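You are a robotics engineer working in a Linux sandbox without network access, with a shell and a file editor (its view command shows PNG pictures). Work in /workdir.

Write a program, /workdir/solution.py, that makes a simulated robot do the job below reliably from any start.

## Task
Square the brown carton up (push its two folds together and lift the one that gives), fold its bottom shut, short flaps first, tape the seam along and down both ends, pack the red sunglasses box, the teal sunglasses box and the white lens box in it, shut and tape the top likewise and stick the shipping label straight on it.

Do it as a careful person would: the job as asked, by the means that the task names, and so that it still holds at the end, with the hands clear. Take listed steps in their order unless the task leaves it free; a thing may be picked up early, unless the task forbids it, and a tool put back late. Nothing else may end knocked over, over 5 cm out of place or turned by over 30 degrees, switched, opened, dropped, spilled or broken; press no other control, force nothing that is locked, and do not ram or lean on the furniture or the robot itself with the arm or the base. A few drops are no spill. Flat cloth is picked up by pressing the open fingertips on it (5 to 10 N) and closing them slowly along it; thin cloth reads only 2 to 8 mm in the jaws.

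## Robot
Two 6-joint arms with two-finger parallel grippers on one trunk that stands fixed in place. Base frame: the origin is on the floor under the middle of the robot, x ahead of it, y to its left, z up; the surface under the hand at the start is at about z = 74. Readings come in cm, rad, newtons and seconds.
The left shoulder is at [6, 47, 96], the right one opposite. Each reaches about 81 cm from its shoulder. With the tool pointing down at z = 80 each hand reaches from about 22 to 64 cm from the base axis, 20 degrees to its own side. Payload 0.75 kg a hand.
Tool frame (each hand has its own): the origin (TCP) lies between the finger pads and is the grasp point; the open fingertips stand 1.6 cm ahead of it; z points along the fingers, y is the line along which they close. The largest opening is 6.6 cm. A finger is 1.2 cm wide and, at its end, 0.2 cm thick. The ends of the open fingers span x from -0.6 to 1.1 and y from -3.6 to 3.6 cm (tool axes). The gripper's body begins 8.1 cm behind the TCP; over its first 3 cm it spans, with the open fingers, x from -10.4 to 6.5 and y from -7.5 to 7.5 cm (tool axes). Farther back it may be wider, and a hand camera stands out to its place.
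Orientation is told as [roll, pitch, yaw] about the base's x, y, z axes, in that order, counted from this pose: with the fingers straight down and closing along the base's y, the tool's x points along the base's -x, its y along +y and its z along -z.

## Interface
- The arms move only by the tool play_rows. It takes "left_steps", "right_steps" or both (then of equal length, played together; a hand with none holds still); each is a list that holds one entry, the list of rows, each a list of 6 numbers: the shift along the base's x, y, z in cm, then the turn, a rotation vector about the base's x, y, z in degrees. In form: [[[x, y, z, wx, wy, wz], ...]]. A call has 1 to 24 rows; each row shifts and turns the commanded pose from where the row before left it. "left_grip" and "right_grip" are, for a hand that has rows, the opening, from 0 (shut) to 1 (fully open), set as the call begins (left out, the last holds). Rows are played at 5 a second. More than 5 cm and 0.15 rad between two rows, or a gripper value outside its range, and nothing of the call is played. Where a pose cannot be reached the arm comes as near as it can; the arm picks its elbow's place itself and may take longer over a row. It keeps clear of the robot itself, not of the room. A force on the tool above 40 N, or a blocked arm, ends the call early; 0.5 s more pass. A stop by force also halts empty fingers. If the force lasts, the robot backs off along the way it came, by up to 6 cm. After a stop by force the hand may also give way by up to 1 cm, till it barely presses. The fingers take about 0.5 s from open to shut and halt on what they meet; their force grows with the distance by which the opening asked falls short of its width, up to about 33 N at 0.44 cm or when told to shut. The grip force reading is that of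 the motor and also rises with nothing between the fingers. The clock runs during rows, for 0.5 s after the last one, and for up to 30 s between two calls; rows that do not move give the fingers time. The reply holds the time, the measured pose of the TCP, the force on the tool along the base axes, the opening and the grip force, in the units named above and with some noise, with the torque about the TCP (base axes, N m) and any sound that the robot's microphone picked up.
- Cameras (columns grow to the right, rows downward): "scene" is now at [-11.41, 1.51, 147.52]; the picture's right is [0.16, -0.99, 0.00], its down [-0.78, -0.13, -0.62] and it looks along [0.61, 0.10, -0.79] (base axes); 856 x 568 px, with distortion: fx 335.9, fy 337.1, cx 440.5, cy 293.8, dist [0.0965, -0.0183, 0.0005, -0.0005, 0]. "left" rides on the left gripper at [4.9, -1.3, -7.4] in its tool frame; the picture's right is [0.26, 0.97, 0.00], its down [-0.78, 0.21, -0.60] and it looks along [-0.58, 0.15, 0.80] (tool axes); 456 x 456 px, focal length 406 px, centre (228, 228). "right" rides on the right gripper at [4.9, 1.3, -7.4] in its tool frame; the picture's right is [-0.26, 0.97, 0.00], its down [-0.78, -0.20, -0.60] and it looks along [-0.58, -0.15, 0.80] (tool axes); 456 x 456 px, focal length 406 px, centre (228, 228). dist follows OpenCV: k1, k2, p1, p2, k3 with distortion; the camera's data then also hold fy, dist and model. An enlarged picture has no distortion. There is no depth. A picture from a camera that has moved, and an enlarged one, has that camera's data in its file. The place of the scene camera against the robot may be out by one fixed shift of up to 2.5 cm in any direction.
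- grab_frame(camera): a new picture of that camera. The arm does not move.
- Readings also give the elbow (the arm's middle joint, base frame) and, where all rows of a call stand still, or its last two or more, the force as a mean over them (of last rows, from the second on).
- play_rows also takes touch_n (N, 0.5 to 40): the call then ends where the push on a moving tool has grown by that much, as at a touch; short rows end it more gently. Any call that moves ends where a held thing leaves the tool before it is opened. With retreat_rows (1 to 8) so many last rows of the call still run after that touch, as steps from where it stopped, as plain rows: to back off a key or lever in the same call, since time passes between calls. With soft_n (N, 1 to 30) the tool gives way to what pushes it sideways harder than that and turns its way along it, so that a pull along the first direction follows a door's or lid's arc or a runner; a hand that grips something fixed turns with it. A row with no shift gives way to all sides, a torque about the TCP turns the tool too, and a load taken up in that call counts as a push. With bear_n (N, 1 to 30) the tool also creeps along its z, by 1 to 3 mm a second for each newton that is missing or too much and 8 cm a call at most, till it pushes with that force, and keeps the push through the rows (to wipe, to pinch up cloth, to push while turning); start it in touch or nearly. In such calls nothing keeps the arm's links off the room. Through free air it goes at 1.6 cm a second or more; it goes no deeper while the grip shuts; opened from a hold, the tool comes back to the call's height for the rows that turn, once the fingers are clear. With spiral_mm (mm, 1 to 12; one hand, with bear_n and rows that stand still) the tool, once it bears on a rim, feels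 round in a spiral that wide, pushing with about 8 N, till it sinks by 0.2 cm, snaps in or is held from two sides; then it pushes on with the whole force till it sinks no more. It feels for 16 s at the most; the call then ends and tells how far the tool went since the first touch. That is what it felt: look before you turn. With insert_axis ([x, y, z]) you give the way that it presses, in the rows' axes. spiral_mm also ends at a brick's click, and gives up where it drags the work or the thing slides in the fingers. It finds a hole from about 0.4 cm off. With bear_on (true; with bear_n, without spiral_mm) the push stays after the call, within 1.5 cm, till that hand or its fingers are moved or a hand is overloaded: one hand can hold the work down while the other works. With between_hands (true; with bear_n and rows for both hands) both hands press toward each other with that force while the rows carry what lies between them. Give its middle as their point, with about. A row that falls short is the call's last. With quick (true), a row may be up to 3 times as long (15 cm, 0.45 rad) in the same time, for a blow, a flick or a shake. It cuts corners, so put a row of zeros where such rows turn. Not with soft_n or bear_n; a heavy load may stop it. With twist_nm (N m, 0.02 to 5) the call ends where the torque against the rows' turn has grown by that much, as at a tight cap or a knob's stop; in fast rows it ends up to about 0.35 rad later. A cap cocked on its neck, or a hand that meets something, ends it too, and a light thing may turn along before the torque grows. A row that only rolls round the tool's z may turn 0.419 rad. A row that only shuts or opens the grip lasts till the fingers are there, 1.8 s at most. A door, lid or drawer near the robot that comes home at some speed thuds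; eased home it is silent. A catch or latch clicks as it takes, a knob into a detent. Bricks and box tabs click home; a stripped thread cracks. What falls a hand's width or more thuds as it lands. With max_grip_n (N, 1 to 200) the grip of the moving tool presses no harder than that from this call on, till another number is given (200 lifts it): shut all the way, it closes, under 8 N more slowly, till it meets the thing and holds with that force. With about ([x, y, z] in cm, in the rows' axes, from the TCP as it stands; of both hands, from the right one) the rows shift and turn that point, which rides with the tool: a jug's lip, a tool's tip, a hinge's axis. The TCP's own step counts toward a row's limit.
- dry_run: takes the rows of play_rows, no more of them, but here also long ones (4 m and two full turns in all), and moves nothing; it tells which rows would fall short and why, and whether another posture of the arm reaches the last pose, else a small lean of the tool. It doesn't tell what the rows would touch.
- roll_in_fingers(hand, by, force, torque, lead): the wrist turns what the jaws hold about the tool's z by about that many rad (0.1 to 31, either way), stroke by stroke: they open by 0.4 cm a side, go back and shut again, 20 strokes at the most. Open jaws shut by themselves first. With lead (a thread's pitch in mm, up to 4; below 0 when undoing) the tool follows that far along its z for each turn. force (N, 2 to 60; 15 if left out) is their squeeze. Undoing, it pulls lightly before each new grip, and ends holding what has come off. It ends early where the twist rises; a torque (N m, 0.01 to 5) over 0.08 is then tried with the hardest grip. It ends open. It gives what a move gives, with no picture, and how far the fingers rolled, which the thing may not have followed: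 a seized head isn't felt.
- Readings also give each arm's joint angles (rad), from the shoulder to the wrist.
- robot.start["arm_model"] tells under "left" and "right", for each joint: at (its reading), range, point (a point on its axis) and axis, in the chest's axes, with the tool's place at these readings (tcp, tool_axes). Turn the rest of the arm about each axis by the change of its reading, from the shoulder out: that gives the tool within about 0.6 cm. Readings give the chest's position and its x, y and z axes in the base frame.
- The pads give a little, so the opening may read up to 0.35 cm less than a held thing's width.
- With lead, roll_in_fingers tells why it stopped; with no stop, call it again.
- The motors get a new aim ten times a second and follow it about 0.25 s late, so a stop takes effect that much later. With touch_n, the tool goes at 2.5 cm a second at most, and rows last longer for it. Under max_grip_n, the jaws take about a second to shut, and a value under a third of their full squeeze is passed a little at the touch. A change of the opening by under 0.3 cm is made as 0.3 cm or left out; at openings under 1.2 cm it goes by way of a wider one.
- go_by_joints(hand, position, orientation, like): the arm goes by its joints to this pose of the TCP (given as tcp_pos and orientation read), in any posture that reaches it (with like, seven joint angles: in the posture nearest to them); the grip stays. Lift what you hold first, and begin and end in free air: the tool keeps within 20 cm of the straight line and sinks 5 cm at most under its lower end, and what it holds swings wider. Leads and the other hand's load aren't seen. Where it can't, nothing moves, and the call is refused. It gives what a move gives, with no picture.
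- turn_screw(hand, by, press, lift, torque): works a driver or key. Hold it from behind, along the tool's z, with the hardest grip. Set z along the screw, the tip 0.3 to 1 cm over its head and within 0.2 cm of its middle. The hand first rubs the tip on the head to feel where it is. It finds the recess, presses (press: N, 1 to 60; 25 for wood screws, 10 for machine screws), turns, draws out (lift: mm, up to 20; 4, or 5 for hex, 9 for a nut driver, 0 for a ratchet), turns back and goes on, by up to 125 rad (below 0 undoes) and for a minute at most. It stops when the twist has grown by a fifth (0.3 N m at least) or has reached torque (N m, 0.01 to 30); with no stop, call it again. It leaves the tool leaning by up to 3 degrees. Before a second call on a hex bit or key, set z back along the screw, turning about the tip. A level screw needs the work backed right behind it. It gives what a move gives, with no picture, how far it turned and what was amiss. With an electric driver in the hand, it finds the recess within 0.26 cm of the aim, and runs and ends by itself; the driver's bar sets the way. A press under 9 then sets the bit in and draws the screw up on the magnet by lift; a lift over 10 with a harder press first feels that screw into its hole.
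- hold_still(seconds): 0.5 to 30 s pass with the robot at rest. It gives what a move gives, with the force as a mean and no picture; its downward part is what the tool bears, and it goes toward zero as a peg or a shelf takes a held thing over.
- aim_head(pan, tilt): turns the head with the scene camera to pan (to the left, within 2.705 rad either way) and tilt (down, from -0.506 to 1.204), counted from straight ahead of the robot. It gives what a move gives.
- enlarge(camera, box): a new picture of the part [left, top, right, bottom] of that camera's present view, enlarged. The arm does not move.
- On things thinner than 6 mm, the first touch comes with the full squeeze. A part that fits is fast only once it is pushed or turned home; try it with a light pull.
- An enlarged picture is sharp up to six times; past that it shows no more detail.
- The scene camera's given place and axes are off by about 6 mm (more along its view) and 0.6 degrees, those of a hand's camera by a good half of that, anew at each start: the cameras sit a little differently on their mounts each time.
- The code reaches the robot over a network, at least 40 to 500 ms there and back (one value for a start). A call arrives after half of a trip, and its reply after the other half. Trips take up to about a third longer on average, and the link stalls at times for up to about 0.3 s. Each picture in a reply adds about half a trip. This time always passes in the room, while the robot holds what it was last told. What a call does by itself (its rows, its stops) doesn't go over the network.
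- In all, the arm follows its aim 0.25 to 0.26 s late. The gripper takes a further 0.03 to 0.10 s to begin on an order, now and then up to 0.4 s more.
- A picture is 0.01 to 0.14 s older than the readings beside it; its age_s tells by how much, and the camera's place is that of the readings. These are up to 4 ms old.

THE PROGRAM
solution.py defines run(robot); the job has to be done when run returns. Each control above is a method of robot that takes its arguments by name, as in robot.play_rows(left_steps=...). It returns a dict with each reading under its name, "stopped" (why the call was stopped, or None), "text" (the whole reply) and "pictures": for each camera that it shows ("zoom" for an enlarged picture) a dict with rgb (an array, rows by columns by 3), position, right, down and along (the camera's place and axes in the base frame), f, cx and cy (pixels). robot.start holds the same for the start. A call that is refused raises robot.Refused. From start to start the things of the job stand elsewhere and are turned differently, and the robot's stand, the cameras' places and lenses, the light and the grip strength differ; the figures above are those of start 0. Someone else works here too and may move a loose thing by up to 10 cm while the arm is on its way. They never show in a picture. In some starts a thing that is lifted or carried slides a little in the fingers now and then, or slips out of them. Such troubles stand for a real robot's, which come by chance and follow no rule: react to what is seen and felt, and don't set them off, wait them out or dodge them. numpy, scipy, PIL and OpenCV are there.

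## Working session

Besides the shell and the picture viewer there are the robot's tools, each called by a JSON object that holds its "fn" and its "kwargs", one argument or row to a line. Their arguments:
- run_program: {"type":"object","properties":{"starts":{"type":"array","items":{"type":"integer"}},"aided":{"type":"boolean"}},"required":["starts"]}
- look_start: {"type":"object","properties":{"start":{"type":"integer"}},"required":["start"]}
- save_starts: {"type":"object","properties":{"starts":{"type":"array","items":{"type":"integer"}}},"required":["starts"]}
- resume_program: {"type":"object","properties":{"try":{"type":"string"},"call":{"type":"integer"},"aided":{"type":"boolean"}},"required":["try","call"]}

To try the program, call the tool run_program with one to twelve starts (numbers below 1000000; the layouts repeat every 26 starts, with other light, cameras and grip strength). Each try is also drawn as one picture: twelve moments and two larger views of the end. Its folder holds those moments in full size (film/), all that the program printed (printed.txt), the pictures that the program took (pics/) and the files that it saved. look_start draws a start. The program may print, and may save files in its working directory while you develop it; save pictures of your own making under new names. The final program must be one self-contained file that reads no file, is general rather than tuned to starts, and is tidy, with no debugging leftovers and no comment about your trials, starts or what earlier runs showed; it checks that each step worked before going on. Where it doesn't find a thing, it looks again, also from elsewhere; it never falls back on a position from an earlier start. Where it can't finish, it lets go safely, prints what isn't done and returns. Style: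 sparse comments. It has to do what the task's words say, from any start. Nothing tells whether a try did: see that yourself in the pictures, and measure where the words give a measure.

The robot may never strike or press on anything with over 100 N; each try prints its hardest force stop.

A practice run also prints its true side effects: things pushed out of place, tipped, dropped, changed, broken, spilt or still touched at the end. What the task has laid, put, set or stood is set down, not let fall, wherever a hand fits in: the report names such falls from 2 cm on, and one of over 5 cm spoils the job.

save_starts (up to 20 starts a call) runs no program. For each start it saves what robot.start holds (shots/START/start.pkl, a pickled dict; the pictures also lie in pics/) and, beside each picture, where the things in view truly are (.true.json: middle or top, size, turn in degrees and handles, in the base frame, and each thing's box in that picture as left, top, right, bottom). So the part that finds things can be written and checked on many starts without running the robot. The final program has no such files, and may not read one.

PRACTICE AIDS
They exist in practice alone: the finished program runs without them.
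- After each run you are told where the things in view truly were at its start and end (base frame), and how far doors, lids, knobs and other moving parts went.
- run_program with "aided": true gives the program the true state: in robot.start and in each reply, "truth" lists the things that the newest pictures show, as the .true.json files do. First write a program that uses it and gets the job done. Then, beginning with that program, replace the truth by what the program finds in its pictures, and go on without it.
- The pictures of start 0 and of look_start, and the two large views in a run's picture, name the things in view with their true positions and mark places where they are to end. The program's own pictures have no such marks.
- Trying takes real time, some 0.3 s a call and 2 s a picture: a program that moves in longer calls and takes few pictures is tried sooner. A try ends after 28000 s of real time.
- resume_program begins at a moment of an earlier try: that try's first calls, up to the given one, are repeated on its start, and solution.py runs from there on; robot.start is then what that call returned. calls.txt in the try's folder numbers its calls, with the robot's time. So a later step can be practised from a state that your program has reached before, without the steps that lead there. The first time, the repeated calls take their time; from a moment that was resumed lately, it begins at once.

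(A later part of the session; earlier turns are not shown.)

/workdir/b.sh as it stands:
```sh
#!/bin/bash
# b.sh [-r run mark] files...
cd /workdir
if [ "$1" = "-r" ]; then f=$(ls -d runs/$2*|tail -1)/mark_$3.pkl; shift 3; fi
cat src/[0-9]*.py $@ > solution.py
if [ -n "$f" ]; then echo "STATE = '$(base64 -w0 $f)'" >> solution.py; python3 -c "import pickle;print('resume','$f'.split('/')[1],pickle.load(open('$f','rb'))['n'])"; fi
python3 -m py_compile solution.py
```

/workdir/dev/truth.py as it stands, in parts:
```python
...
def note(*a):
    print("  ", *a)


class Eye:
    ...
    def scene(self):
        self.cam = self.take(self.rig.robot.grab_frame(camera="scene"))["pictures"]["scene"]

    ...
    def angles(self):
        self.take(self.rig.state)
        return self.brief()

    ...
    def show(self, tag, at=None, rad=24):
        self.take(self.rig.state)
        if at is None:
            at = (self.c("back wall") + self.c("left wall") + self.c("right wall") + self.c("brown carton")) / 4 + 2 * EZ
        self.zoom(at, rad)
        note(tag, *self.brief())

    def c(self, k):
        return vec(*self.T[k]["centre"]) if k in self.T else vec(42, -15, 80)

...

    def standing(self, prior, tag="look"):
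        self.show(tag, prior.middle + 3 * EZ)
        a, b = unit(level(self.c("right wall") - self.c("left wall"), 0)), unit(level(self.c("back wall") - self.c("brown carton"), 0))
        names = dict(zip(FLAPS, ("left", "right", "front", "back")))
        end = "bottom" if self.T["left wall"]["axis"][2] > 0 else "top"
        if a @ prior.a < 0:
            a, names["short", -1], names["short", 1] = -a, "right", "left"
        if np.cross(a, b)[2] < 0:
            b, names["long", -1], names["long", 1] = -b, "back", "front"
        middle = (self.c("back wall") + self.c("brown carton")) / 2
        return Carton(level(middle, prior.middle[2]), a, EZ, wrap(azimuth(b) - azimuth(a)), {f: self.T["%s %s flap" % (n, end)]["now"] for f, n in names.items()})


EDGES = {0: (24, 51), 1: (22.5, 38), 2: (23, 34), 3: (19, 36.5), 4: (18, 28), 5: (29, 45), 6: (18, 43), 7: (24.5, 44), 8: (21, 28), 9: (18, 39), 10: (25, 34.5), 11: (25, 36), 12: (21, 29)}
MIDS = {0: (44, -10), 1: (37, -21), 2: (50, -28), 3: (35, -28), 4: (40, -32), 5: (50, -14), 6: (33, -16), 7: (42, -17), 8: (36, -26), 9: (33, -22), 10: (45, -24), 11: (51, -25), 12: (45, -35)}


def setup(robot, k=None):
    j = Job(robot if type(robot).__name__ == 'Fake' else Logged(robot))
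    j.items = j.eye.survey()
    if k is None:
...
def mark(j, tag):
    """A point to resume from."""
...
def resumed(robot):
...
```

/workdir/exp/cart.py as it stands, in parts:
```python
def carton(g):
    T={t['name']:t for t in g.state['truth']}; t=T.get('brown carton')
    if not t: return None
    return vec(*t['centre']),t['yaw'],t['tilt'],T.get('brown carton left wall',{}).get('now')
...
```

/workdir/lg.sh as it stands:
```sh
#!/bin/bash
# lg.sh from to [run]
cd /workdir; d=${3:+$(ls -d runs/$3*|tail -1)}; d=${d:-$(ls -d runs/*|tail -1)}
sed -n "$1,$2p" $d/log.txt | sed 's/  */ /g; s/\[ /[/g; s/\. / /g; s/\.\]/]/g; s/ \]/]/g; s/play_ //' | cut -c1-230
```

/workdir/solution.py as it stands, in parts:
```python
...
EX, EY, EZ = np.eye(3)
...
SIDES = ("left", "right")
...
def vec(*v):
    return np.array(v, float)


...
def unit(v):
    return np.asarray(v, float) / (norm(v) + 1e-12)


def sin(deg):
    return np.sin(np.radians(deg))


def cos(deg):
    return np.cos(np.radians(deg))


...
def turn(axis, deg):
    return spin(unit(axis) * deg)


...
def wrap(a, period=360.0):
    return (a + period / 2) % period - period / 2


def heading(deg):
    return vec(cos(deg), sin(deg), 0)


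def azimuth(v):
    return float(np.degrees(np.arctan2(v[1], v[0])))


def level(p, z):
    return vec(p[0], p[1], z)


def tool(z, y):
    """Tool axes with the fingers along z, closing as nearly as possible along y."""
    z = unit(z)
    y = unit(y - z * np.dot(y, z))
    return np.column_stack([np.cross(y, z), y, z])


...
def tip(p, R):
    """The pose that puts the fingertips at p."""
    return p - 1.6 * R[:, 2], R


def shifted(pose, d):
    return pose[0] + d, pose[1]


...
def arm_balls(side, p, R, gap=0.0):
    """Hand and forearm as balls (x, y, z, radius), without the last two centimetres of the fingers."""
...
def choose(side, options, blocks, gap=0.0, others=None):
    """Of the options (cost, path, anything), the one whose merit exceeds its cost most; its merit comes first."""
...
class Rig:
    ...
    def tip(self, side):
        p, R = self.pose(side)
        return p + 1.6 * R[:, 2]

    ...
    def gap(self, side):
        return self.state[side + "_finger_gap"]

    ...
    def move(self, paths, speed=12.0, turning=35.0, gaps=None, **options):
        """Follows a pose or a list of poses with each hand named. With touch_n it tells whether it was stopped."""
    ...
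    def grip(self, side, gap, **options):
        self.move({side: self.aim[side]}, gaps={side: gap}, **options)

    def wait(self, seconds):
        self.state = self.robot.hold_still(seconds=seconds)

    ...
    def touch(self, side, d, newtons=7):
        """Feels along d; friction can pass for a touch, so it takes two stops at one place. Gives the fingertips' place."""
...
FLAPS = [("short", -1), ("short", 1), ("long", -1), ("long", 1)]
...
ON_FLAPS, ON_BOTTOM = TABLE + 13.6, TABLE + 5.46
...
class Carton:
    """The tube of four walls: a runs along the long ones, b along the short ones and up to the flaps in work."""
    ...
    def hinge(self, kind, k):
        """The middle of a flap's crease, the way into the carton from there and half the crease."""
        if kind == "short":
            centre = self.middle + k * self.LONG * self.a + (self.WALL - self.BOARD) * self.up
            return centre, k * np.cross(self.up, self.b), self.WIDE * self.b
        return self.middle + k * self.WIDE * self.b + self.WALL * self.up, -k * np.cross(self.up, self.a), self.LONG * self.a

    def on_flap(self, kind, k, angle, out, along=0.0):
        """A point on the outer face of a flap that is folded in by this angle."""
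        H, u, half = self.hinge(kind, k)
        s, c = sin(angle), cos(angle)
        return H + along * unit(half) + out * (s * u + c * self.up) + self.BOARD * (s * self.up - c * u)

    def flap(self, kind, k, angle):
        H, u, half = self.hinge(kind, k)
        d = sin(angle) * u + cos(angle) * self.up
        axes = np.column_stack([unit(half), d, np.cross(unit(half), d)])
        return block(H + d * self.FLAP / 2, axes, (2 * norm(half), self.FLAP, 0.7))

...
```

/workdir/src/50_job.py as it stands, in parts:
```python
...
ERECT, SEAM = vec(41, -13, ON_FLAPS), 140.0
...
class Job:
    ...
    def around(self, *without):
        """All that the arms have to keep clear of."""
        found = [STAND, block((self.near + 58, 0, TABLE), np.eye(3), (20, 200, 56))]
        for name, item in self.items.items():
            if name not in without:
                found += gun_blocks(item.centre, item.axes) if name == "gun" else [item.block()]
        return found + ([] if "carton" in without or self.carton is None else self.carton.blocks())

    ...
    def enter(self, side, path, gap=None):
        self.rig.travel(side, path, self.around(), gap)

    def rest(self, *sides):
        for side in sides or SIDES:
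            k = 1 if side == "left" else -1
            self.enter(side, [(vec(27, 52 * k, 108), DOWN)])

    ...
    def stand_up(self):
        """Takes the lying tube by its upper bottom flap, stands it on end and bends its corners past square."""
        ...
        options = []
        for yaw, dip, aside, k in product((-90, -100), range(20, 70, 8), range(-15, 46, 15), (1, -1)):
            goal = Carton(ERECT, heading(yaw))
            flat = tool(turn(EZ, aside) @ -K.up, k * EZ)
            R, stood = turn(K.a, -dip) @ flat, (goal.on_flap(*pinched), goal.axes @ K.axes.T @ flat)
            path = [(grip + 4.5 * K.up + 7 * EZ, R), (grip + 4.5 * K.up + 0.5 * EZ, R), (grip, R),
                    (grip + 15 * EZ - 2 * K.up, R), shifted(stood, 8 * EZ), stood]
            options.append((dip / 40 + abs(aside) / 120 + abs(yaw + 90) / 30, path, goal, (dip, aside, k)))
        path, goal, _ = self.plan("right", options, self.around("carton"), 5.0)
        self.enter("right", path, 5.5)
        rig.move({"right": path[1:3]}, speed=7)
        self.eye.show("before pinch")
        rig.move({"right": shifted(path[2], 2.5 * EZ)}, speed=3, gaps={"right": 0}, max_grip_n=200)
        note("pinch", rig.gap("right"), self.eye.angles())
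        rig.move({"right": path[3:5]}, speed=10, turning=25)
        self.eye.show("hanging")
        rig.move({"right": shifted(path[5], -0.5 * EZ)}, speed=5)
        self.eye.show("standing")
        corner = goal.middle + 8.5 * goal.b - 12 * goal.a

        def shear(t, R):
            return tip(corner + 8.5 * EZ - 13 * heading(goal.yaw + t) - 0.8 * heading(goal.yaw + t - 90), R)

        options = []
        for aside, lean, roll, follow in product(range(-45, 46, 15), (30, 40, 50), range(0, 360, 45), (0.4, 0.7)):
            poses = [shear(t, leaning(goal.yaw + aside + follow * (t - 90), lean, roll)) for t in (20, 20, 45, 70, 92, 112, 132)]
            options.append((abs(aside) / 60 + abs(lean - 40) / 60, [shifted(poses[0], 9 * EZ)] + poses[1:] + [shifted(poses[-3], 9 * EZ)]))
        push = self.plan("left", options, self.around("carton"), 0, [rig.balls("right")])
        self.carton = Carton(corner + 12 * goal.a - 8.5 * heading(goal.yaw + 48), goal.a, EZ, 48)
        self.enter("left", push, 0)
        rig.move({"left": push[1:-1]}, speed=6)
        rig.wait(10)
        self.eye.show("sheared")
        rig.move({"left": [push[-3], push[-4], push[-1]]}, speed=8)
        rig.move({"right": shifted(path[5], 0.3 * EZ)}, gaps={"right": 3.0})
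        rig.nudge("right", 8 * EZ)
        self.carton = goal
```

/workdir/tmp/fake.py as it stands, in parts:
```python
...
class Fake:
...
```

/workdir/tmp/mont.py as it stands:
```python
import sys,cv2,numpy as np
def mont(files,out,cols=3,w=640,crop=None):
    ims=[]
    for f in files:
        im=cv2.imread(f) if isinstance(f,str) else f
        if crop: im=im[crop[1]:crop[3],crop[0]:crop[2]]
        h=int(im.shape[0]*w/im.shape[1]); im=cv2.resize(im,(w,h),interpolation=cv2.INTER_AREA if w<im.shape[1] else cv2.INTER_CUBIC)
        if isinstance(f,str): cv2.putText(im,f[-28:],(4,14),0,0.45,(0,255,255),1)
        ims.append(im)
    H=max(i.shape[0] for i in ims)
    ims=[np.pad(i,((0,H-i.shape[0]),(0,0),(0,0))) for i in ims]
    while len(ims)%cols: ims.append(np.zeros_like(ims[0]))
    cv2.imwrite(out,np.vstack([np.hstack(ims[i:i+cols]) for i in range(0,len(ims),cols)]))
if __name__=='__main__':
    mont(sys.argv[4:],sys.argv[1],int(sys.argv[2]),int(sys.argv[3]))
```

View /workdir/tmp/m.png

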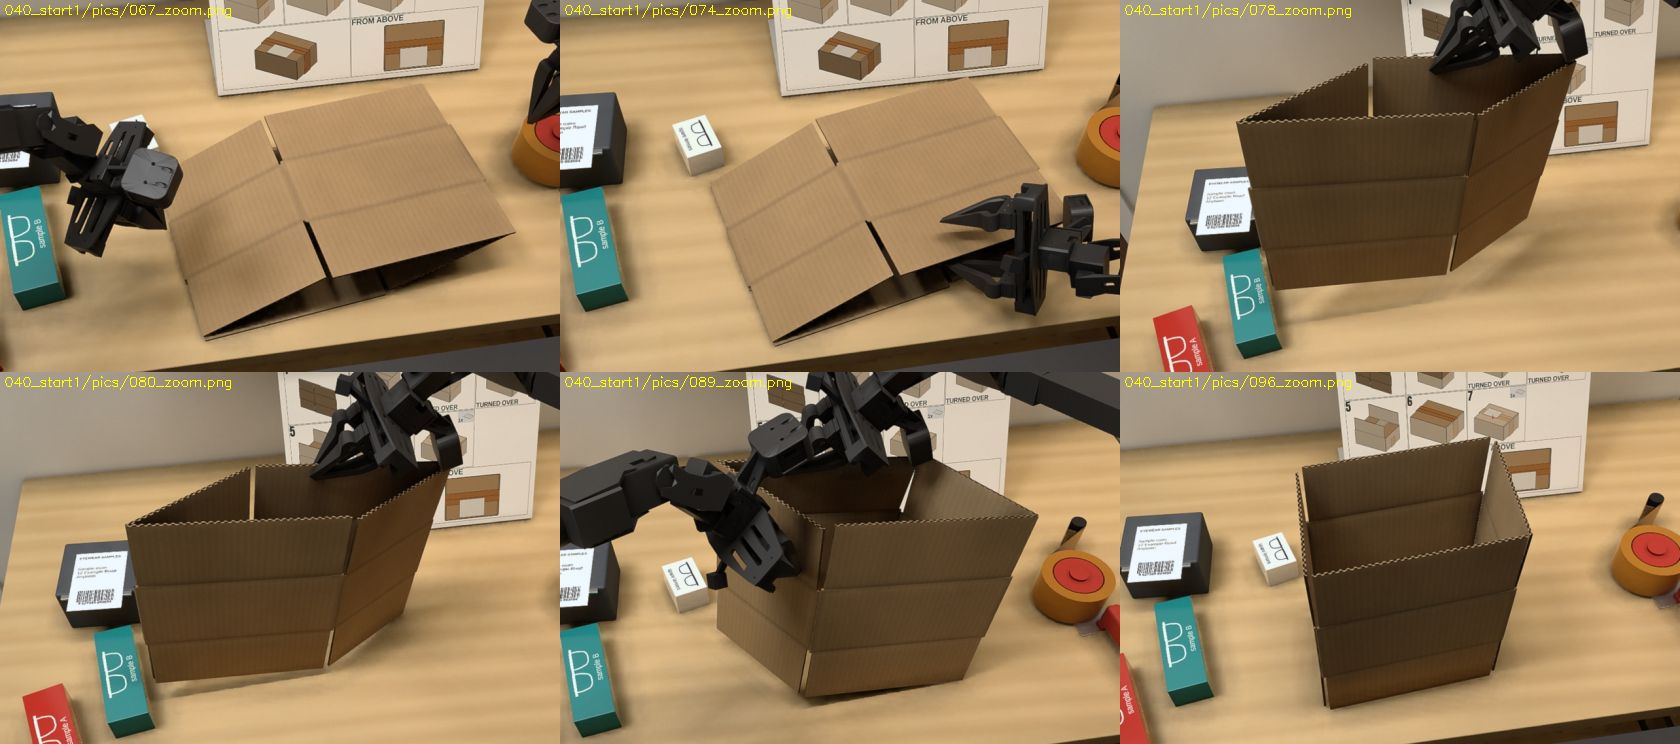

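```bash
cd /workdir && python3 - <<'EOF'
s=open('src/50_job.py').read()
s=s.replace('''path, goal, _ = self.plan("right", options, self.around("carton"), 5.0)''','''path, goal, _ = self.plan("right", options, self.around(), 5.5)''')
s=s.replace('''        rig.move({"right": shifted(path[2], 2.5 * EZ)}, speed=3, gaps={"right": 0}, max_grip_n=200)
        note("pinch", rig.gap("right"), self.eye.angles())
        rig.move({"right": path[3:5]}, speed=10, turning=25)
        self.eye.show("hanging")
        rig.move({"right": shifted(path[5], -0.5 * EZ)}, speed=5)
''','''        rig.move({"right": [shifted(path[2], h * EZ) for h in (0.5, 1, 1.5, 2, 3)] + path[3:5]}, speed=10, turning=25, gaps={"right": 0}, max_grip_n=200)
        note("pinch", rig.gap("right"), self.eye.angles())
        self.eye.show("hanging")
        rig.move({"right": shifted(path[5], 4 * EZ)}, speed=6)
        rig.touch("right", -5 * EZ)
        rig.grip("right", 1.8)
        rig.move({"right": shifted(path[5], -1.2 * EZ)}, speed=5)
        rig.grip("right", 0)
''')
s=s.replace('''        rig.move({"right": shifted(path[5], 0.3 * EZ)}, gaps={"right": 3.0})
''','''        rig.grip("right", 3.0)
''')
s+='''
    # ------------------------------------------------------------ the flaps

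    def shift(self, goal):
        """Carries the open carton to its place by a long flap."""
        K, rig = self.carton, self.rig
        goal = Carton(level(goal.middle, K.middle[2]), heading(K.yaw + wrap(goal.yaw - K.yaw, 180)), EZ, K.corner, K.flaps)
        Q, options = turn(EZ, goal.yaw - K.yaw), []
        for k, aside, q in product((-1, 1), range(-40, 41, 10), (1, -1)):
            angle = K.flaps["long", k]
            H, u, half = K.hinge("long", k)
            p = K.on_flap("long", k, angle, 6.0, -k * 8.5 * cos(K.corner))
            R = tool(-sin(angle) * u - cos(angle) * EZ + np.tan(np.radians(aside)) * unit(half), q * u)
            there = goal.middle + Q @ (p - K.middle), Q @ R
            path = [(p + 7 * EZ, R), (p, R), (p + 5 * EZ, R), shifted(there, 5 * EZ), there, shifted(there, 7 * EZ)]
            options.append((abs(aside) / 60, path))
        path = self.plan("right", options, self.around("carton"), 4.0)
        self.enter("right", path, 5.5)
        rig.move({"right": path[1]}, speed=7)
        rig.grip("right", 0, max_grip_n=200)
        rig.move({"right": path[2:4] + [shifted(path[4], 2.5 * EZ)]}, speed=8, turning=25)
        self.eye.show("carried")
        rig.touch("right", -3.5 * EZ)
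        rig.grip("right", 4.0)
        rig.move({"right": path[5]})
        self.carton = goal

    def pads(self, side, flap, along, end, blocks, others=None, out=5.3, gap=4.0):
        """A way to fold a flap with the pad of the outer finger: the pose for an angle and an opening."""
        K = self.carton
        _, u, half = K.hinge(*flap)
        start, options = K.flaps[flap], []
        for lean, aside, q in product((10, 20, 30), range(-50, 51, 10), (1, -1)):
            R = tool(-EZ + np.tan(np.radians(lean)) * u + np.tan(np.radians(aside)) * unit(half), q * u)

            def pose(t, gap=gap, back=0.0, R=R, q=q):
                return tip(K.on_flap(*flap, t, out, along) - back * u + gap / 2 * q * R[:, 1], R)

            path = [shifted(pose(start, 6, 2.2), 6 * EZ), pose(start, 6, 2.2), pose(45), pose(end)]
            options.append((abs(aside) / 100 + abs(lean - 20) / 30, path, pose, (lean, aside, q)))
        return choose(side, options, blocks, gap, others)

    def fold(self, kind, end, offsets):
        """Folds two opposite flaps against each other, so that the carton stays where it is."""
        K, rig = self.carton, self.rig
        k = max((-1, 1), key=lambda k: K.hinge(kind, k)[0][1] - 0.3 * K.hinge(kind, k)[0][0])
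        blocks = self.around("carton") + [K.flap(*f, t) for f, t in K.flaps.items() if f[0] != kind]
        plans = []
        for cost, left, right in offsets:
            left = self.pads("left", (kind, k), left, end, blocks)
            right = self.pads("right", (kind, -k), right, end, blocks, [arm_balls("left", *p, 4.0) for p in left[1]])
            plans.append((min(left[0], right[0]) - cost, {"left": left, "right": right}))
        plan = max(plans, key=lambda p: p[0])[1]
        note("fold", [(round(p[0], 2), p[-1]) for p in plan.values()])
        start = {"left": K.flaps[kind, k], "right": K.flaps[kind, -k]}
        pose = {s: plan[s][2] for s in SIDES}
        for s in SIDES:
            self.enter(s, plan[s][1], 6.0)
        rig.move({s: plan[s][1][1] for s in SIDES}, speed=8)
        rig.move({s: pose[s](start[s], back=0.3) for s in SIDES}, speed=3, gaps=dict.fromkeys(SIDES, 4.0))
        last = 0
        for part in (0.3, 0.6, 0.8, 1):
            rig.move({s: [pose[s](start[s] + (end - start[s]) * t) for t in np.linspace(last, part, 4)[1:]] for s in SIDES}, speed=3.5)
            self.eye.show("fold %.1f" % part)
            last = part
        return pose
'''
open('src/50_job.py','w').write(s)

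s=open('dev/truth.py').read()
old=s[s.index("    def standing(self"):s.index("EDGES = ")]
new='''    def standing(self, prior, tag="look"):
        self.T = {}
        self.scene()
        self.show(tag, prior.middle + 3 * EZ)
        corner = [t["now"] if n != "back wall" else 180 - t["now"] for n, t in self.T.items() if n.endswith(" wall")][0]
        front = self.T["brown carton"]
        end = "bottom" if [t["axis"][2] for n, t in self.T.items() if n.endswith(" wall")][0] > 0 else "top"
        a = heading(front["yaw"])
        b = heading(front["yaw"] + (corner if end == "bottom" else -corner))
        middle = self.c("brown carton") + 8.6 * b
        names = dict(zip(FLAPS, ("left", "right", "front", "back")))
        if a @ prior.a < 0:
            a, names["short", -1], names["short", 1] = -a, "right", "left"
        if np.cross(a, b)[2] < 0:
            b, names["long", -1], names["long", 1] = -b, "back", "front"
        return Carton(level(middle, prior.middle[2]), a, EZ, wrap(azimuth(b) - azimuth(a)),
                      {f: self.T.get("%s %s flap" % (n, end), {"now": prior.flaps[f]})["now"] for f, n in names.items()})


'''
s=s.replace(old,new)
s=s.replace('''            at = (self.c("back wall") + self.c("left wall") + self.c("right wall") + self.c("brown carton")) / 4 + 2 * EZ''','''            at = self.c("brown carton") + vec(7, -2, 2)''')
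open('dev/truth.py','w').write(s)
EOF
cat > dev/t2.py <<'EOF'


def run(robot):
    j = resumed(robot); g = j.rig
    j.stand_up()
    j.rest("left"); j.carton = j.eye.standing(j.carton); mark(j, "standing")
    j.shift(Carton(j.place, heading(SEAM)))
    j.carton = j.eye.standing(j.carton); mark(j, "placed"); print(j.carton.middle, j.carton.yaw, j.carton.corner)
    off = np.clip((90 - j.carton.corner) / 10, -1, 1)
    pose = j.fold("short", 98, [(0, -off, off)])
    g.wait(10); j.eye.show("held"); mark(j, "short")
    g.move({s: [pose[s](70), shifted(pose[s](45), 1.5 * EZ), shifted(pose[s](45), 10 * EZ)] for s in SIDES}, speed=6)
    j.carton = j.eye.standing(j.carton); mark(j, "shorts")
    pose = j.fold("long", 100, [(0, -4, 1), (0.2, -5, 3), (0.4, -6, 4)])
EOF
./b.sh -r 040 lying dev/truth.py dev/t2.py
cat > tmp/off2.py <<'EOF'
import sys,time; sys.path[:0]=['/workdir','/workdir/tmp']
import solution as S, numpy as np
from solution import *
from fake import Fake
S.Eye.show=lambda *a,**k:None; S.Eye.angles=lambda s:''
for near in (22,29):
  for z in (ON_FLAPS,ON_BOTTOM):
    j=S.setup(Fake(S,1),1); j.items={}; j.near=near; j.rest(); j.carton=Carton(level(ERECT,z),-EY,EZ,83)
    j.shift(Carton(j.place,heading(SEAM))); print(j.carton.middle,j.carton.yaw); j.rest()
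    j.fold('short',98,[(0,-1,1)]); j.rig.move({s:shifted(j.rig.aim[s],13*EZ) for s in SIDES}); j.carton.flaps.update({('short',1):55,('short',-1):55})
    j.fold("long", 100, [(0, -4, 1), (0.2, -5, 3), (0.4, -6, 4)])
EOF
python3 tmp/off2.py
```

```text
resume 040_start1 51
layout 1 ['red', 'teal', 'white', 'feeder']
   plan right 2.0 
[ 41.  -12.   87.6] -40.0
   fold [(1.17, (20, -10, 1)), (np.float64(0.83), (20, 10, 1))]
      !! limit left [ 35.9  -9.6 100.6] [-61.  56.  11.  -5.  91.  74.] -0.6
      !! limit left [ 35.9  -9.6 102.8] [-61.  55.  11.  -5.  93.  73.] -1.4
      !! limit left [ 35.9  -9.6 104.9] [-61.  53.  11.  -5.  94.  73.] -2.3
      !! limit left [ 35.9  -9.6 107.1] [-61.  51.  11.  -5.  96.  73.] -3.3
   fold [(-1.1, (30, 20, 1)), (np.float64(1.57), (30, 0, 1))]
      !! limit left [ 35.2  -6.7 105.5] [-59.  51.  11.  -6.  96.  82.] 0.0
      !! limit left [ 36.   -6.3 105.5] [-58.  51.  11.  -8.  96.  90.] 0.0
      !! limit left [ 36.7  -6.  105.5] [-57.  51.  11. -10.  95.  98.] 0.0
      !! limit left [ 37.5  -5.6 105.5] [-55.  51.  11. -12.  95. 107.] 0.0
      !! limit left [ 38.2  -5.2 105.6] [-54.  52.  11. -14.  95. 115.] 0.0
      !! limit left [ 39.   -4.8 105.6] [-52.  52.  11. -16.  95. 123.] 0.0
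      !! limit left [ 39.7  -4.4 105.7] [-51.  52.  11. -18.  95. 132.] 0.0
      !! limit left [ 40.4  -4.  105.8] [-50.  52.  11. -20.  95. 140.] 0.0
      !! limit left [ 41.2  -3.5 105.9] [-48.  52.  11. -21.  94. 149.] 0.0
      !! limit left [ 41.9  -3.  106. ] [-47.  52.  11. -23.  94. 157.] 0.0
      !! limit left [ 42.7  -2.6 106.2] [-46.  52.  11. -25.  94. 165.] 0.0
      !! limit left [ 43.4  -2.  106.4] [-44.  52.  11. -27.  94. 174.] 0.0
      !! limit left [ 43.9  -2.5 106.7] [-44.  52.  11. -27.  94. 174.] -0.7
      !! limit left [ 43.9  -2.5 105.2] [-44.  54.  11. -27.  93. 174.] -0.1
      !! limit left [ 43.9  -2.5 103.7] [-44.  47.  27. -27.  84. 178.] 0.6
      !! limit left [ 43.9  -2.5 102.2] [-44.  45.  34. -27.  80. 181.] 1.2
      !! limit left [ 43.9  -2.5 100.7] [-44.  44.  39. -28.  77. 182.] 1.7
      !! limit left [ 43.6  -2.9 100.4] [-45.  44.  38. -28.  77. 182.] 1.7
      !! limit left [ 43.3  -3.4 100.2] [-45.  45.  38. -27.  76. 182.] 1.6
      !! limit left [ 42.9  -3.8 100.2] [-46.  45.  38. -27.  76. 181.] 1.6
      !! limit left [ 42.5  -4.3 100.2] [-47.  45.  37. -27.  76. 180.] 1.5
      !! limit left [ 42.2  -4.7 100.1] [-47.  46.  37. -27.  76. 180.] 1.5
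      !! limit left [ 41.9  -5.  100. ] [-47.  46.  37. -27.  76. 179.] 1.5
      !! limit left [41.7 -5.3 99.9] [-48.  46.  37. -26.  75. 179.] 1.5
      !! limit left [41.4 -5.7 99.7] [-48.  46.  37. -26.  75. 179.] 1.5
      !! limit left [41.1 -6.  99.4] [-49.  46.  37. -26.  74. 178.] 1.5
      !! limit left [40.9 -6.3 99.2] [-49.  46.  37. -26.  74. 178.] 1.5
      !! limit left [40.7 -6.5 98.9] [-50.  46.  38. -26.  73. 178.] 1.6
      !! limit left [40.4 -6.8 98.6] [-50.  47.  38. -26.  73. 178.] 1.6
      !! limit left [40.2 -7.  98.2] [-50.  47.  39. -26.  72. 178.] 1.7
      !! limit left [40.1 -7.3 97.9] [-50.  47.  39. -26.  71. 178.] 1.8
      !! limit left [39.9 -7.5 97.3] [-51.  47.  40. -26.  70. 178.] 1.9
      !! limit left [39.7 -7.7 96.8] [-51.  47.  41. -26.  69. 178.] 2.0
      !! limit left [39.6 -7.8 96.2] [-51.  47.  42. -26.  68. 179.] 2.1
      !! limit left [39.5 -7.9 95.6] [-51.  47.  43. -26.  67. 179.] 2.3
      !! limit left [39.5 -7.9 95. ] [-51.  47.  44. -27.  66. 180.] 2.4
      !! limit left [39.5 -7.9 94.4] [-51.  47.  45. -27.  65. 180.] 2.6
layout 1 ['red', 'teal', 'white', 'feeder']
   plan right 2.0 
[ 41.   -12.    79.46] -40.0
   fold [(np.float64(1.32), (20, -10, 1)), (np.float64(0.83), (20, 10, 1))]
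      !! limit left [35.9 -9.6 99. ] [-61.  56.  14.  -5.  88.  74.] 0.0
   fold [(np.float64(-1.2), (20, 20, -1)), (np.float64(0.99), (30, -20, -1))]
layout 1 ['red', 'teal', 'white', 'feeder']
   plan right 2.0 
[ 46.  -12.   87.6] -40.0
   fold [(np.float64(1.08), (30, -10, 1)), (np.float64(0.01), (20, 20, 1))]
      !! limit left [ 40.6  -9.3 103. ] [-57.  55.  11.  -3.  82.  77.] -0.2
      !! limit left [ 40.6  -9.3 105.1] [-57.  53.  11.  -3.  84.  76.] -1.1
      !! limit left [ 40.6  -9.3 107.3] [-57.  52.  11.  -3.  86.  76.] -2.0
   fold [(np.float64(-1.06), (30, 30, -1)), (np.float64(1.57), (30, 0, 1))]
      !! limit left [ 40.6  -8.2 106.8] [-56.  52.  11.  -5.  86.  72.] -1.0
      !! limit left [ 40.6  -7.2 106.2] [-56.  52.  11.  -6.  86.  68.] -0.0
      !! limit left [ 41.1  -6.9 106.2] [-55.  52.  11.  -7.  86.  64.] -0.0
      !! limit left [ 41.6  -6.7 106.1] [-54.  52.  11.  -8.  86.  60.] -0.0
      !! limit left [ 42.1  -6.4 106.1] [-53.  52.  11. -10.  86.  55.] -0.0
      !! limit left [ 42.6  -6.1 106. ] [-52.  52.  11. -11.  86.  51.] -0.0
      !! limit left [ 43.   -5.8 106. ] [-51.  52.  11. -12.  86.  47.] -0.0
      !! limit left [ 43.5  -5.5 106. ] [-50.  53.  11. -13.  86.  43.] -0.0
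      !! limit left [ 44.   -5.1 106. ] [-49.  53.  11. -15.  86.  39.] -0.0
      !! limit left [ 44.4  -4.8 106. ] [-49.  53.  11. -16.  85.  34.] -0.0
      !! limit left [ 44.9  -4.5 106. ] [-48.  53.  11. -17.  85.  30.] -0.0
      !! limit left [ 45.4  -4.2 106. ] [-47.  53.  11. -18.  85.  26.] -0.0
      !! limit left [ 45.8  -3.8 106. ] [-46.  53.  11. -20.  85.  22.] -0.0
      !! limit left [ 46.3  -3.5 106. ] [-45.  53.  11. -21.  85.  18.] -0.0
      !! limit left [ 46.8  -3.1 106.1] [-44.  53.  11. -22.  85.  13.] -0.0
      !! limit left [ 47.2  -2.8 106.1] [-43.  53.  11. -23.  85.   9.] -0.0
      !! limit left [ 47.7  -2.4 106.2] [-42.  53.  11. -25.  85.   5.] -0.0
      !! limit left [ 48.2  -2.  106.2] [-42.  54.  11. -26.  85.   1.] -0.0
      !! limit left [ 48.5  -2.3 106.4] [-42.  54.  11. -26.  85.   1.] -0.5
layout 1 ['red', 'teal', 'white', 'feeder']
   plan right 2.0 
[ 46.   -12.    79.46] -40.0
   fold [(np.float64(1.08), (30, -10, 1)), (0.72, (20, 10, 1))]
   fold [(np.float64(-1.06), (30, 30, -1)), (np.float64(1.57), (30, 0, 1))]
```

```bash
cd /workdir && python3 - <<'EOF'
s=open('src/50_job.py').read()
s=s.replace('''[K.flap(*f, t) for f, t in K.flaps.items() if f[0] != kind]''','''[K.flap(*f, t if kind == "short" else 90) for f, t in K.flaps.items() if f[0] != kind]''')
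open('src/50_job.py','w').write(s)
s=open('dev/t2.py').read()
s=s.replace('''[pose[s](70), shifted(pose[s](45), 1.5 * EZ), shifted(pose[s](45), 10 * EZ)]''','''[pose[s](70), pose[s](45, 4, 1), shifted(pose[s](10, 4, 1), 6 * EZ)]''')
open('dev/t2.py','w').write(s)
s=open('tmp/off2.py').read()
s=s.replace("j.fold('short',98,[(0,-1,1)]); j.rig.move({s:shifted(j.rig.aim[s],13*EZ) for s in SIDES})","pose=j.fold('short',98,[(0,-1,1)]); j.rig.move({s:[pose[s](70), pose[s](45, 4, 1), shifted(pose[s](10, 4, 1), 6 * EZ)] for s in SIDES})")
open('tmp/off2.py','w').write(s)
EOF
./b.sh -r 040 lying dev/truth.py dev/t2.py; python3 tmp/off2.py | head -30
```

```text
resume 040_start1 51
layout 1 ['red', 'teal', 'white', 'feeder']
   plan right 2.0 
[ 41.  -12.   87.6] -40.0
   fold [(1.17, (20, -10, 1)), (np.float64(0.83), (20, 10, 1))]
   fold [(np.float64(1.16), (20, 30, -1)), (np.float64(1.79), (20, -30, -1))]
layout 1 ['red', 'teal', 'white', 'feeder']
   plan right 2.0 
[ 41.   -12.    79.46] -40.0
   fold [(np.float64(1.32), (20, -10, 1)), (np.float64(0.83), (20, 10, 1))]
   fold [(np.float64(1.28), (20, 20, -1)), (np.float64(1.66), (30, -30, -1))]
layout 1 ['red', 'teal', 'white', 'feeder']
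   plan right 2.0 
[ 46.  -12.   87.6] -40.0
   fold [(np.float64(1.08), (30, -10, 1)), (np.float64(0.01), (20, 20, 1))]
   fold [(np.float64(0.96), (20, 40, -1)), (2.0, (20, -20, -1))]
layout 1 ['red', 'teal', 'white', 'feeder']
   plan right 2.0 
[ 46.   -12.    79.46] -40.0
   fold [(np.float64(1.08), (30, -10, 1)), (0.72, (20, 10, 1))]
   fold [(np.float64(1.16), (20, 30, -1)), (np.float64(1.79), (20, -30, -1))]
```

{"fn": "resume_program", "kwargs": {
  "try": "040_start1",
  "call": 51,
  "aided": true
}}

```text
start 1: the program crashed; ended at 240 s after 61 calls; force stops 0; side effects: none; picture: runs/041_start1/film.png
truly, at the start (base frame, cm): brown carton middle [34.7, -12.3, 74.2], turned -76.0 degrees; red sunglasses box middle [41.1, 8.3, 76.1], turned 13.0 degrees; brown carton inside top [30.4, -13.4, 82.8], turned -76.0 degrees; teal sunglasses box middle [43.6, 19.9, 76.1], turned 9.0 degrees; white lens box middle [59.5, 5.6, 76.0], turned -164.0 degrees; shipping label middle [58.3, 22.5, 81.5], turned -93.0 degrees; brown carton left wall middle [33.9, -8.9, 74.9], turned to 2.0 degrees (shut 90.0, open 0.0); brown carton left bottom flap middle [25.2, -11.1, 74.9], turned to 0.0 degrees (shut 90.0, open 0.0); brown carton front bottom flap middle [25.6, -14.6, 74.2], turned to 0.0 degrees (shut 90.0, open 0.0); brown carton left top flap middle [42.6, -6.7, 74.9], turned to 0.0 degrees (shut 90.0, open 0.0); brown carton back wall middle [39.0, -28.7, 75.2], turned to 178.0 degrees (shut 90.0, open 0.0); brown carton back bottom flap middle [29.9, -31.1, 75.2], turned to 0.0 degrees (shut 90.0, open 0.0); brown carton front top flap middle [43.8, -10.0, 74.2], turned to 0.0 degrees (shut 90.0, open 0.0); brown carton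 back top flap middle [48.1, -26.4, 75.2], turned to 0.0 degrees (shut 90.0, open 0.0); label feeder middle [60.9, 22.4, 77.7], turned -93.0 degrees
truly, at the end (base frame, cm): brown carton middle [29.5, -18.5, 87.6], turned -20.0 degrees; red sunglasses box middle [34.4, 28.0, 76.1], turned 16.0 degrees; brown carton inside top [32.5, -10.3, 92.1], turned -20.0 degrees; teal sunglasses box middle [43.6, 19.9, 76.1], turned 9.0 degrees; white lens box middle [59.5, 5.6, 76.0], turned -164.0 degrees; shipping label middle [58.3, 22.5, 81.5], turned -93.0 degrees; brown carton right bottom flap middle [49.1, -20.5, 96.6], turned to 1.2 degrees (shut 90.0, open 0.0); brown carton back bottom flap middle [46.1, -13.8, 97.0], turned to -1.2 degrees (shut 90.0, open 0.0); brown carton left bottom flap middle [26.6, -12.0, 96.6], turned to 3.5 degrees (shut 90.0, open 0.0); brown carton front bottom flap middle [29.5, -18.6, 97.0], turned to -1.5 degrees (shut 90.0, open 0.0); brown carton right wall middle [49.1, -20.5, 87.6], turned to 34.8 degrees (shut 90.0, open 0.0); brown carton back wall middle [46.1, -13.9, 87.6], turned to 145.2 degrees (shut 90.0, open 0.0); brown carton left wall middle [26.5, -11.8, 87.6], turned to 34.8 degrees (shut 90.0, open 0.0); brown carton right top flap middle [49.1, -20.6, 78.7], turned to -0.8 degrees (shut 90.0, open 0.0); brown carton back top flap middle [46.1, -13.9, 78.3], turned to 0.2 degrees (shut 90.0, open 0.0); brown carton left top flap middle [26.5, -11.7, 78.7], turned to -1.4 degrees (shut 90.0, open 0.0)
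truly, parts that move: brown carton left wall turns from 90 (shut) to 0 (open) degrees: 2 at the start, 2 to 78.7 on the way, 34.8 at the end; brown carton left bottom flap turns from 90 (shut) to 0 (open) degrees: 0 at the start, 0 to 33.8 on the way, 3.5 at the end; brown carton front bottom flap turns from 90 (shut) to 0 (open) degrees: 0 at the start, -10.3 to 0.1 on the way, -1.5 at the end; brown carton left top flap turns from 90 (shut) to 0 (open) degrees: 0 at the start, -7 to 0 on the way, -1.4 at the end; brown carton back wall turns from 90 (shut) to 0 (open) degrees: 178 at the start, 101.3 to 178 on the way, 145.2 at the end; brown carton back bottom flap turns from 90 (shut) to 0 (open) degrees: 0 at the start, -16.4 to 12.6 on the way, -1.2 at the end; brown carton front top flap turns from 90 (shut) to 0 (open) degrees: 0 at the start, 0 to 15.9 on the way, 2.9 at the end; brown carton back top flap turns from 90 (shut) to 0 (open) degrees: 0 at the start, -3.1 to 0.8 on the way, 0.2 at the end
74.2] -82.0 0
   pinch 0.27 ({'backB': -16, 'leftwall': 32}, [42.3, 1.9, 91.0], -87.0, 73)
   hanging {'backB': -16, 'leftwall': 32} [42.3, 1.9, 91.0] -88.0 73
   standing {'backB': -4, 'leftwall': 19} [44.7, 3.1, 87.7] -89.0 87
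   plan left 2.0 
   sheared {'backB': 13, 'backT': -3, 'frontB': -8, 'frontT': 16, 'leftB': 34, 'leftT': -2, 'leftwall': 74} [38.4, -18.9, 88.1] -50.0 88
   look {'frontB': -5, 'leftB': 17, 'leftwall': 67} [34.8, -7.3, 87.6] -87.0 90
MARK standing 79
   plan right 2.0 
   carried {'frontB': -7, 'frontT': 5, 'leftB': 16, 'leftwall': 58} [32.3, -16.5, 89.3] -38.0 95
   look {'frontB': -6, 'frontT': 5, 'leftB': 14, 'leftwall': 58} [32.8, -16.2, 87.6] -38.0 90
MARK placed 92
[ 40.9 -13.3  87.6] -38.0 57.69999999999999
   fold [(np.float64(1.2), (30, -10, 1)), (np.float64(1.81), (30, 20, 1))]
   fold 0.3 {'frontB': -8, 'frontT': 5, 'leftB': 14, 'leftwall': 48, 'rightB': 4} [32.6, -18.0, 87.6] -21.0 90
   fold 0.6 {'frontB': -8, 'frontT': 4, 'leftB': 11, 'leftwall': 38, 'rightB': 3} [32.7, -19.2, 87.6] -4.0 90
   fold 0.8 {'frontB': -5, 'frontT': 4, 'leftB': 8, 'leftwall': 33} [32.9, -19.2, 87.6] 1.0 90
   fold 1.0 {'frontB': -2, 'frontT': 4, 'leftB': 4, 'leftwall': 30} [32.8, -18.9, 87.6] 3.0 90
   held {'frontT': 4, 'leftB': 3, 'leftwall': 30} [32.8, -18.9, 87.6] 3.0 90
MARK short 107
   look {'leftB': 4, 'leftwall': 35} [29.5, -18.5, 87.6] -20.0 90
MARK shorts 110
   fold [(-3.48, (10, 50, 1)), (np.float64(1.35), (10, 30, -1))]
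Traceback (most recent call last):
  File "solution.py", line 955, in run
    pose = j.fold("long", 100, [(0, -4, 1), (0.2, -5, 3), (0.4, -6, 4)])
  File "solution.py", line 781, in fold
    self.enter(s, plan[s][1], 6.0)
    ~~~~~~~~~~^^^^^^^^^^^^^^^^^^^^
  File "solution.py", line 505, in enter
    self.rig.travel(side, path, self.around(), gap)
    ~~~~~~~~~~~~~~~^^^^^^^^^^^^^^^^^^^^^^^^^^^^^^^^
  File "solution.py", line 364, in travel
    self.move({side: poses + [path[0]]}, speed=24, turning=42, gaps=None if gap is None else {side: gap})
    ~~~~~~~~~^^^^^^^^^^^^^^^^^^^^^^^^^^^^^^^^^^^^^^^^^^^^^^^^^^^^^^^^^^^^^^^^^^^^^^^^^^^^^^^^^^^^^^^^^^^^
  File "solution.py", line 269, in move
    raise Trouble(self.state["stopped"] or "a pose is out of reach")
<run_path>.Trouble: a pose is out of reach
```

```bash
cd /workdir && ls runs/041_start1/pics | grep zoom.png | head -8 | tr '\n' ' '; python3 tmp/mont.py tmp/m.png 3 560 $(ls runs/041_start1/pics/*zoom.png | tail -13 | head -6) && ./lg.sh 1 24; head -c 600 runs/041_start1/printed.txt
```

```text
081_zoom.png 083_zoom.png 091_zoom.png 100_zoom.png 107_zoom.png 115_zoom.png 122_zoom.png 130_zoom.png 1 R d[12.3 2.8 22.7] tip[59.1 -41.4 109.2] F[-1 0 -2] g0.0 
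2 go_by {'hand': 'right'} R d[0 0 0] tip[69.9 -47.2 132.2] F[3 0 0] g0.0 
3 {'right_grip': 0.83} R d[-28.3 32 -35.2] tip[39.7 -14 97.5] F[3 1 -2] g5.5 
4 {'right_grip': 0.83} R d[-10 -8.8 -11] tip[29.3 -23.1 86.5] F[2 2 -2] g5.5 
5 R d[4.5 0.6 -7] tip[33.3 -22.8 80] F[-2 -2 1] g5.5 
6 grab_ {'camera': 'scene'} 
7 enlar {'camera': 'scene'} 
8 {'right_grip': 0.0, 'max_grip_n': 200} R d[16.9 14.4 25.6] tip[49.8 -8.3 104.4] F[-5 -4 -4] g0.3 
9 enlar {'camera': 'scene'} 
10 R d[0 0 -4] tip[50 -8.3 99.5] F[6 2 5] g0.3 
11 {'touch_n': 7} R d[0 0 -5.6] tip[50.2 -8.6 99] F[-5 -1 -2] g0.3 STOP stopped in row 8 (right hand): the force on the tool changed by as much as was asked; the commanded pose now lies on the row's line, as far along as the tool 
12 {'touch_n': 7} R d[0 0 -5.2] tip[50.4 -8.6 98.8] F[-4 -2 -0] g0.3 STOP stopped in row 3 (right hand): the force on the tool changed by as much as was asked; the commanded pose now lies on the row's line, as far along as the too
13 {'right_grip': 0.27} R d[0 0 0] tip[50.3 -8.6 99.3] F[-5 -2 -2] g1.8 
14 R d[0 0 -2.4] tip[50.4 -8.6 97.5] F[2 1 1] g1.8 
15 {'right_grip': 0.0} R d[0 0 0] tip[50.4 -8.5 97.4] F[0 0 3] g0.3 
16 enlar {'camera': 'scene'} 
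17 {'left_grip': 0.0} L d[20 -32.8 0.1] tip[47.1 18.5 107.3] F[-6 2 -3] g0.0 
18 {'left_grip': 0.0} L d[-0.7 -6.8 -1.7] tip[46.2 11.6 105.7] F[-6 3 -2] g0.0 
19 L d[-9.7 -13.1 -9] tip[39 0 97.1] F[1 18 7] g0.0 
20 L d[2.4 -7.4 0] tip[40.9 -7.6 96.6] F[-6 20 2] g0.0 
21 hold_ {'seconds': 10} L d[0 0 0] tip[41 -7.8 96.6] F[-3 16 3] g0.0 R d[0 0 0] tip[51.4 -10.1 97.8] F[2 -10 9] g1.9 
22 enlar {'camera': 'scene'} 
23 L d[-2.5 8.5 9] tip[36.9 -1 103.1] F[0 -0 -2] g0.0 
24 {'right_grip': 0.45} R d[0 0 0] tip[50.4 -8.6 97.5] F[2 0 2] g3.0 
   plan right 0.64 (52, 30, -1)
   before pinch {'leftwall': 23} [42.8, -10.5, 74.2] -82.0 0
   pinch 0.27 ({'backB': -16, 'leftwall': 32}, [42.3, 1.9, 91.0], -87.0, 73)
   hanging {'backB': -16, 'leftwall': 32} [42.3, 1.9, 91.0] -88.0 73
   standing {'backB': -4, 'leftwall': 19} [44.7, 3.1, 87.7] -89.0 87
   plan left 2.0 
   sheared {'backB': 13, 'backT': -3, 'frontB': -8, 'frontT': 16, 'leftB': 34, 'leftT': -2, 'leftwall': 74} [38.4, -18.9, 88.1] -50.0 88
   look {'frontB': -5, 'leftB': 17, 'leftwall': 67} [34.8, -7.3, 87.6] -87.0 90
MARK standing 79
   plan right 2.0 
   carried {'frontB':
```

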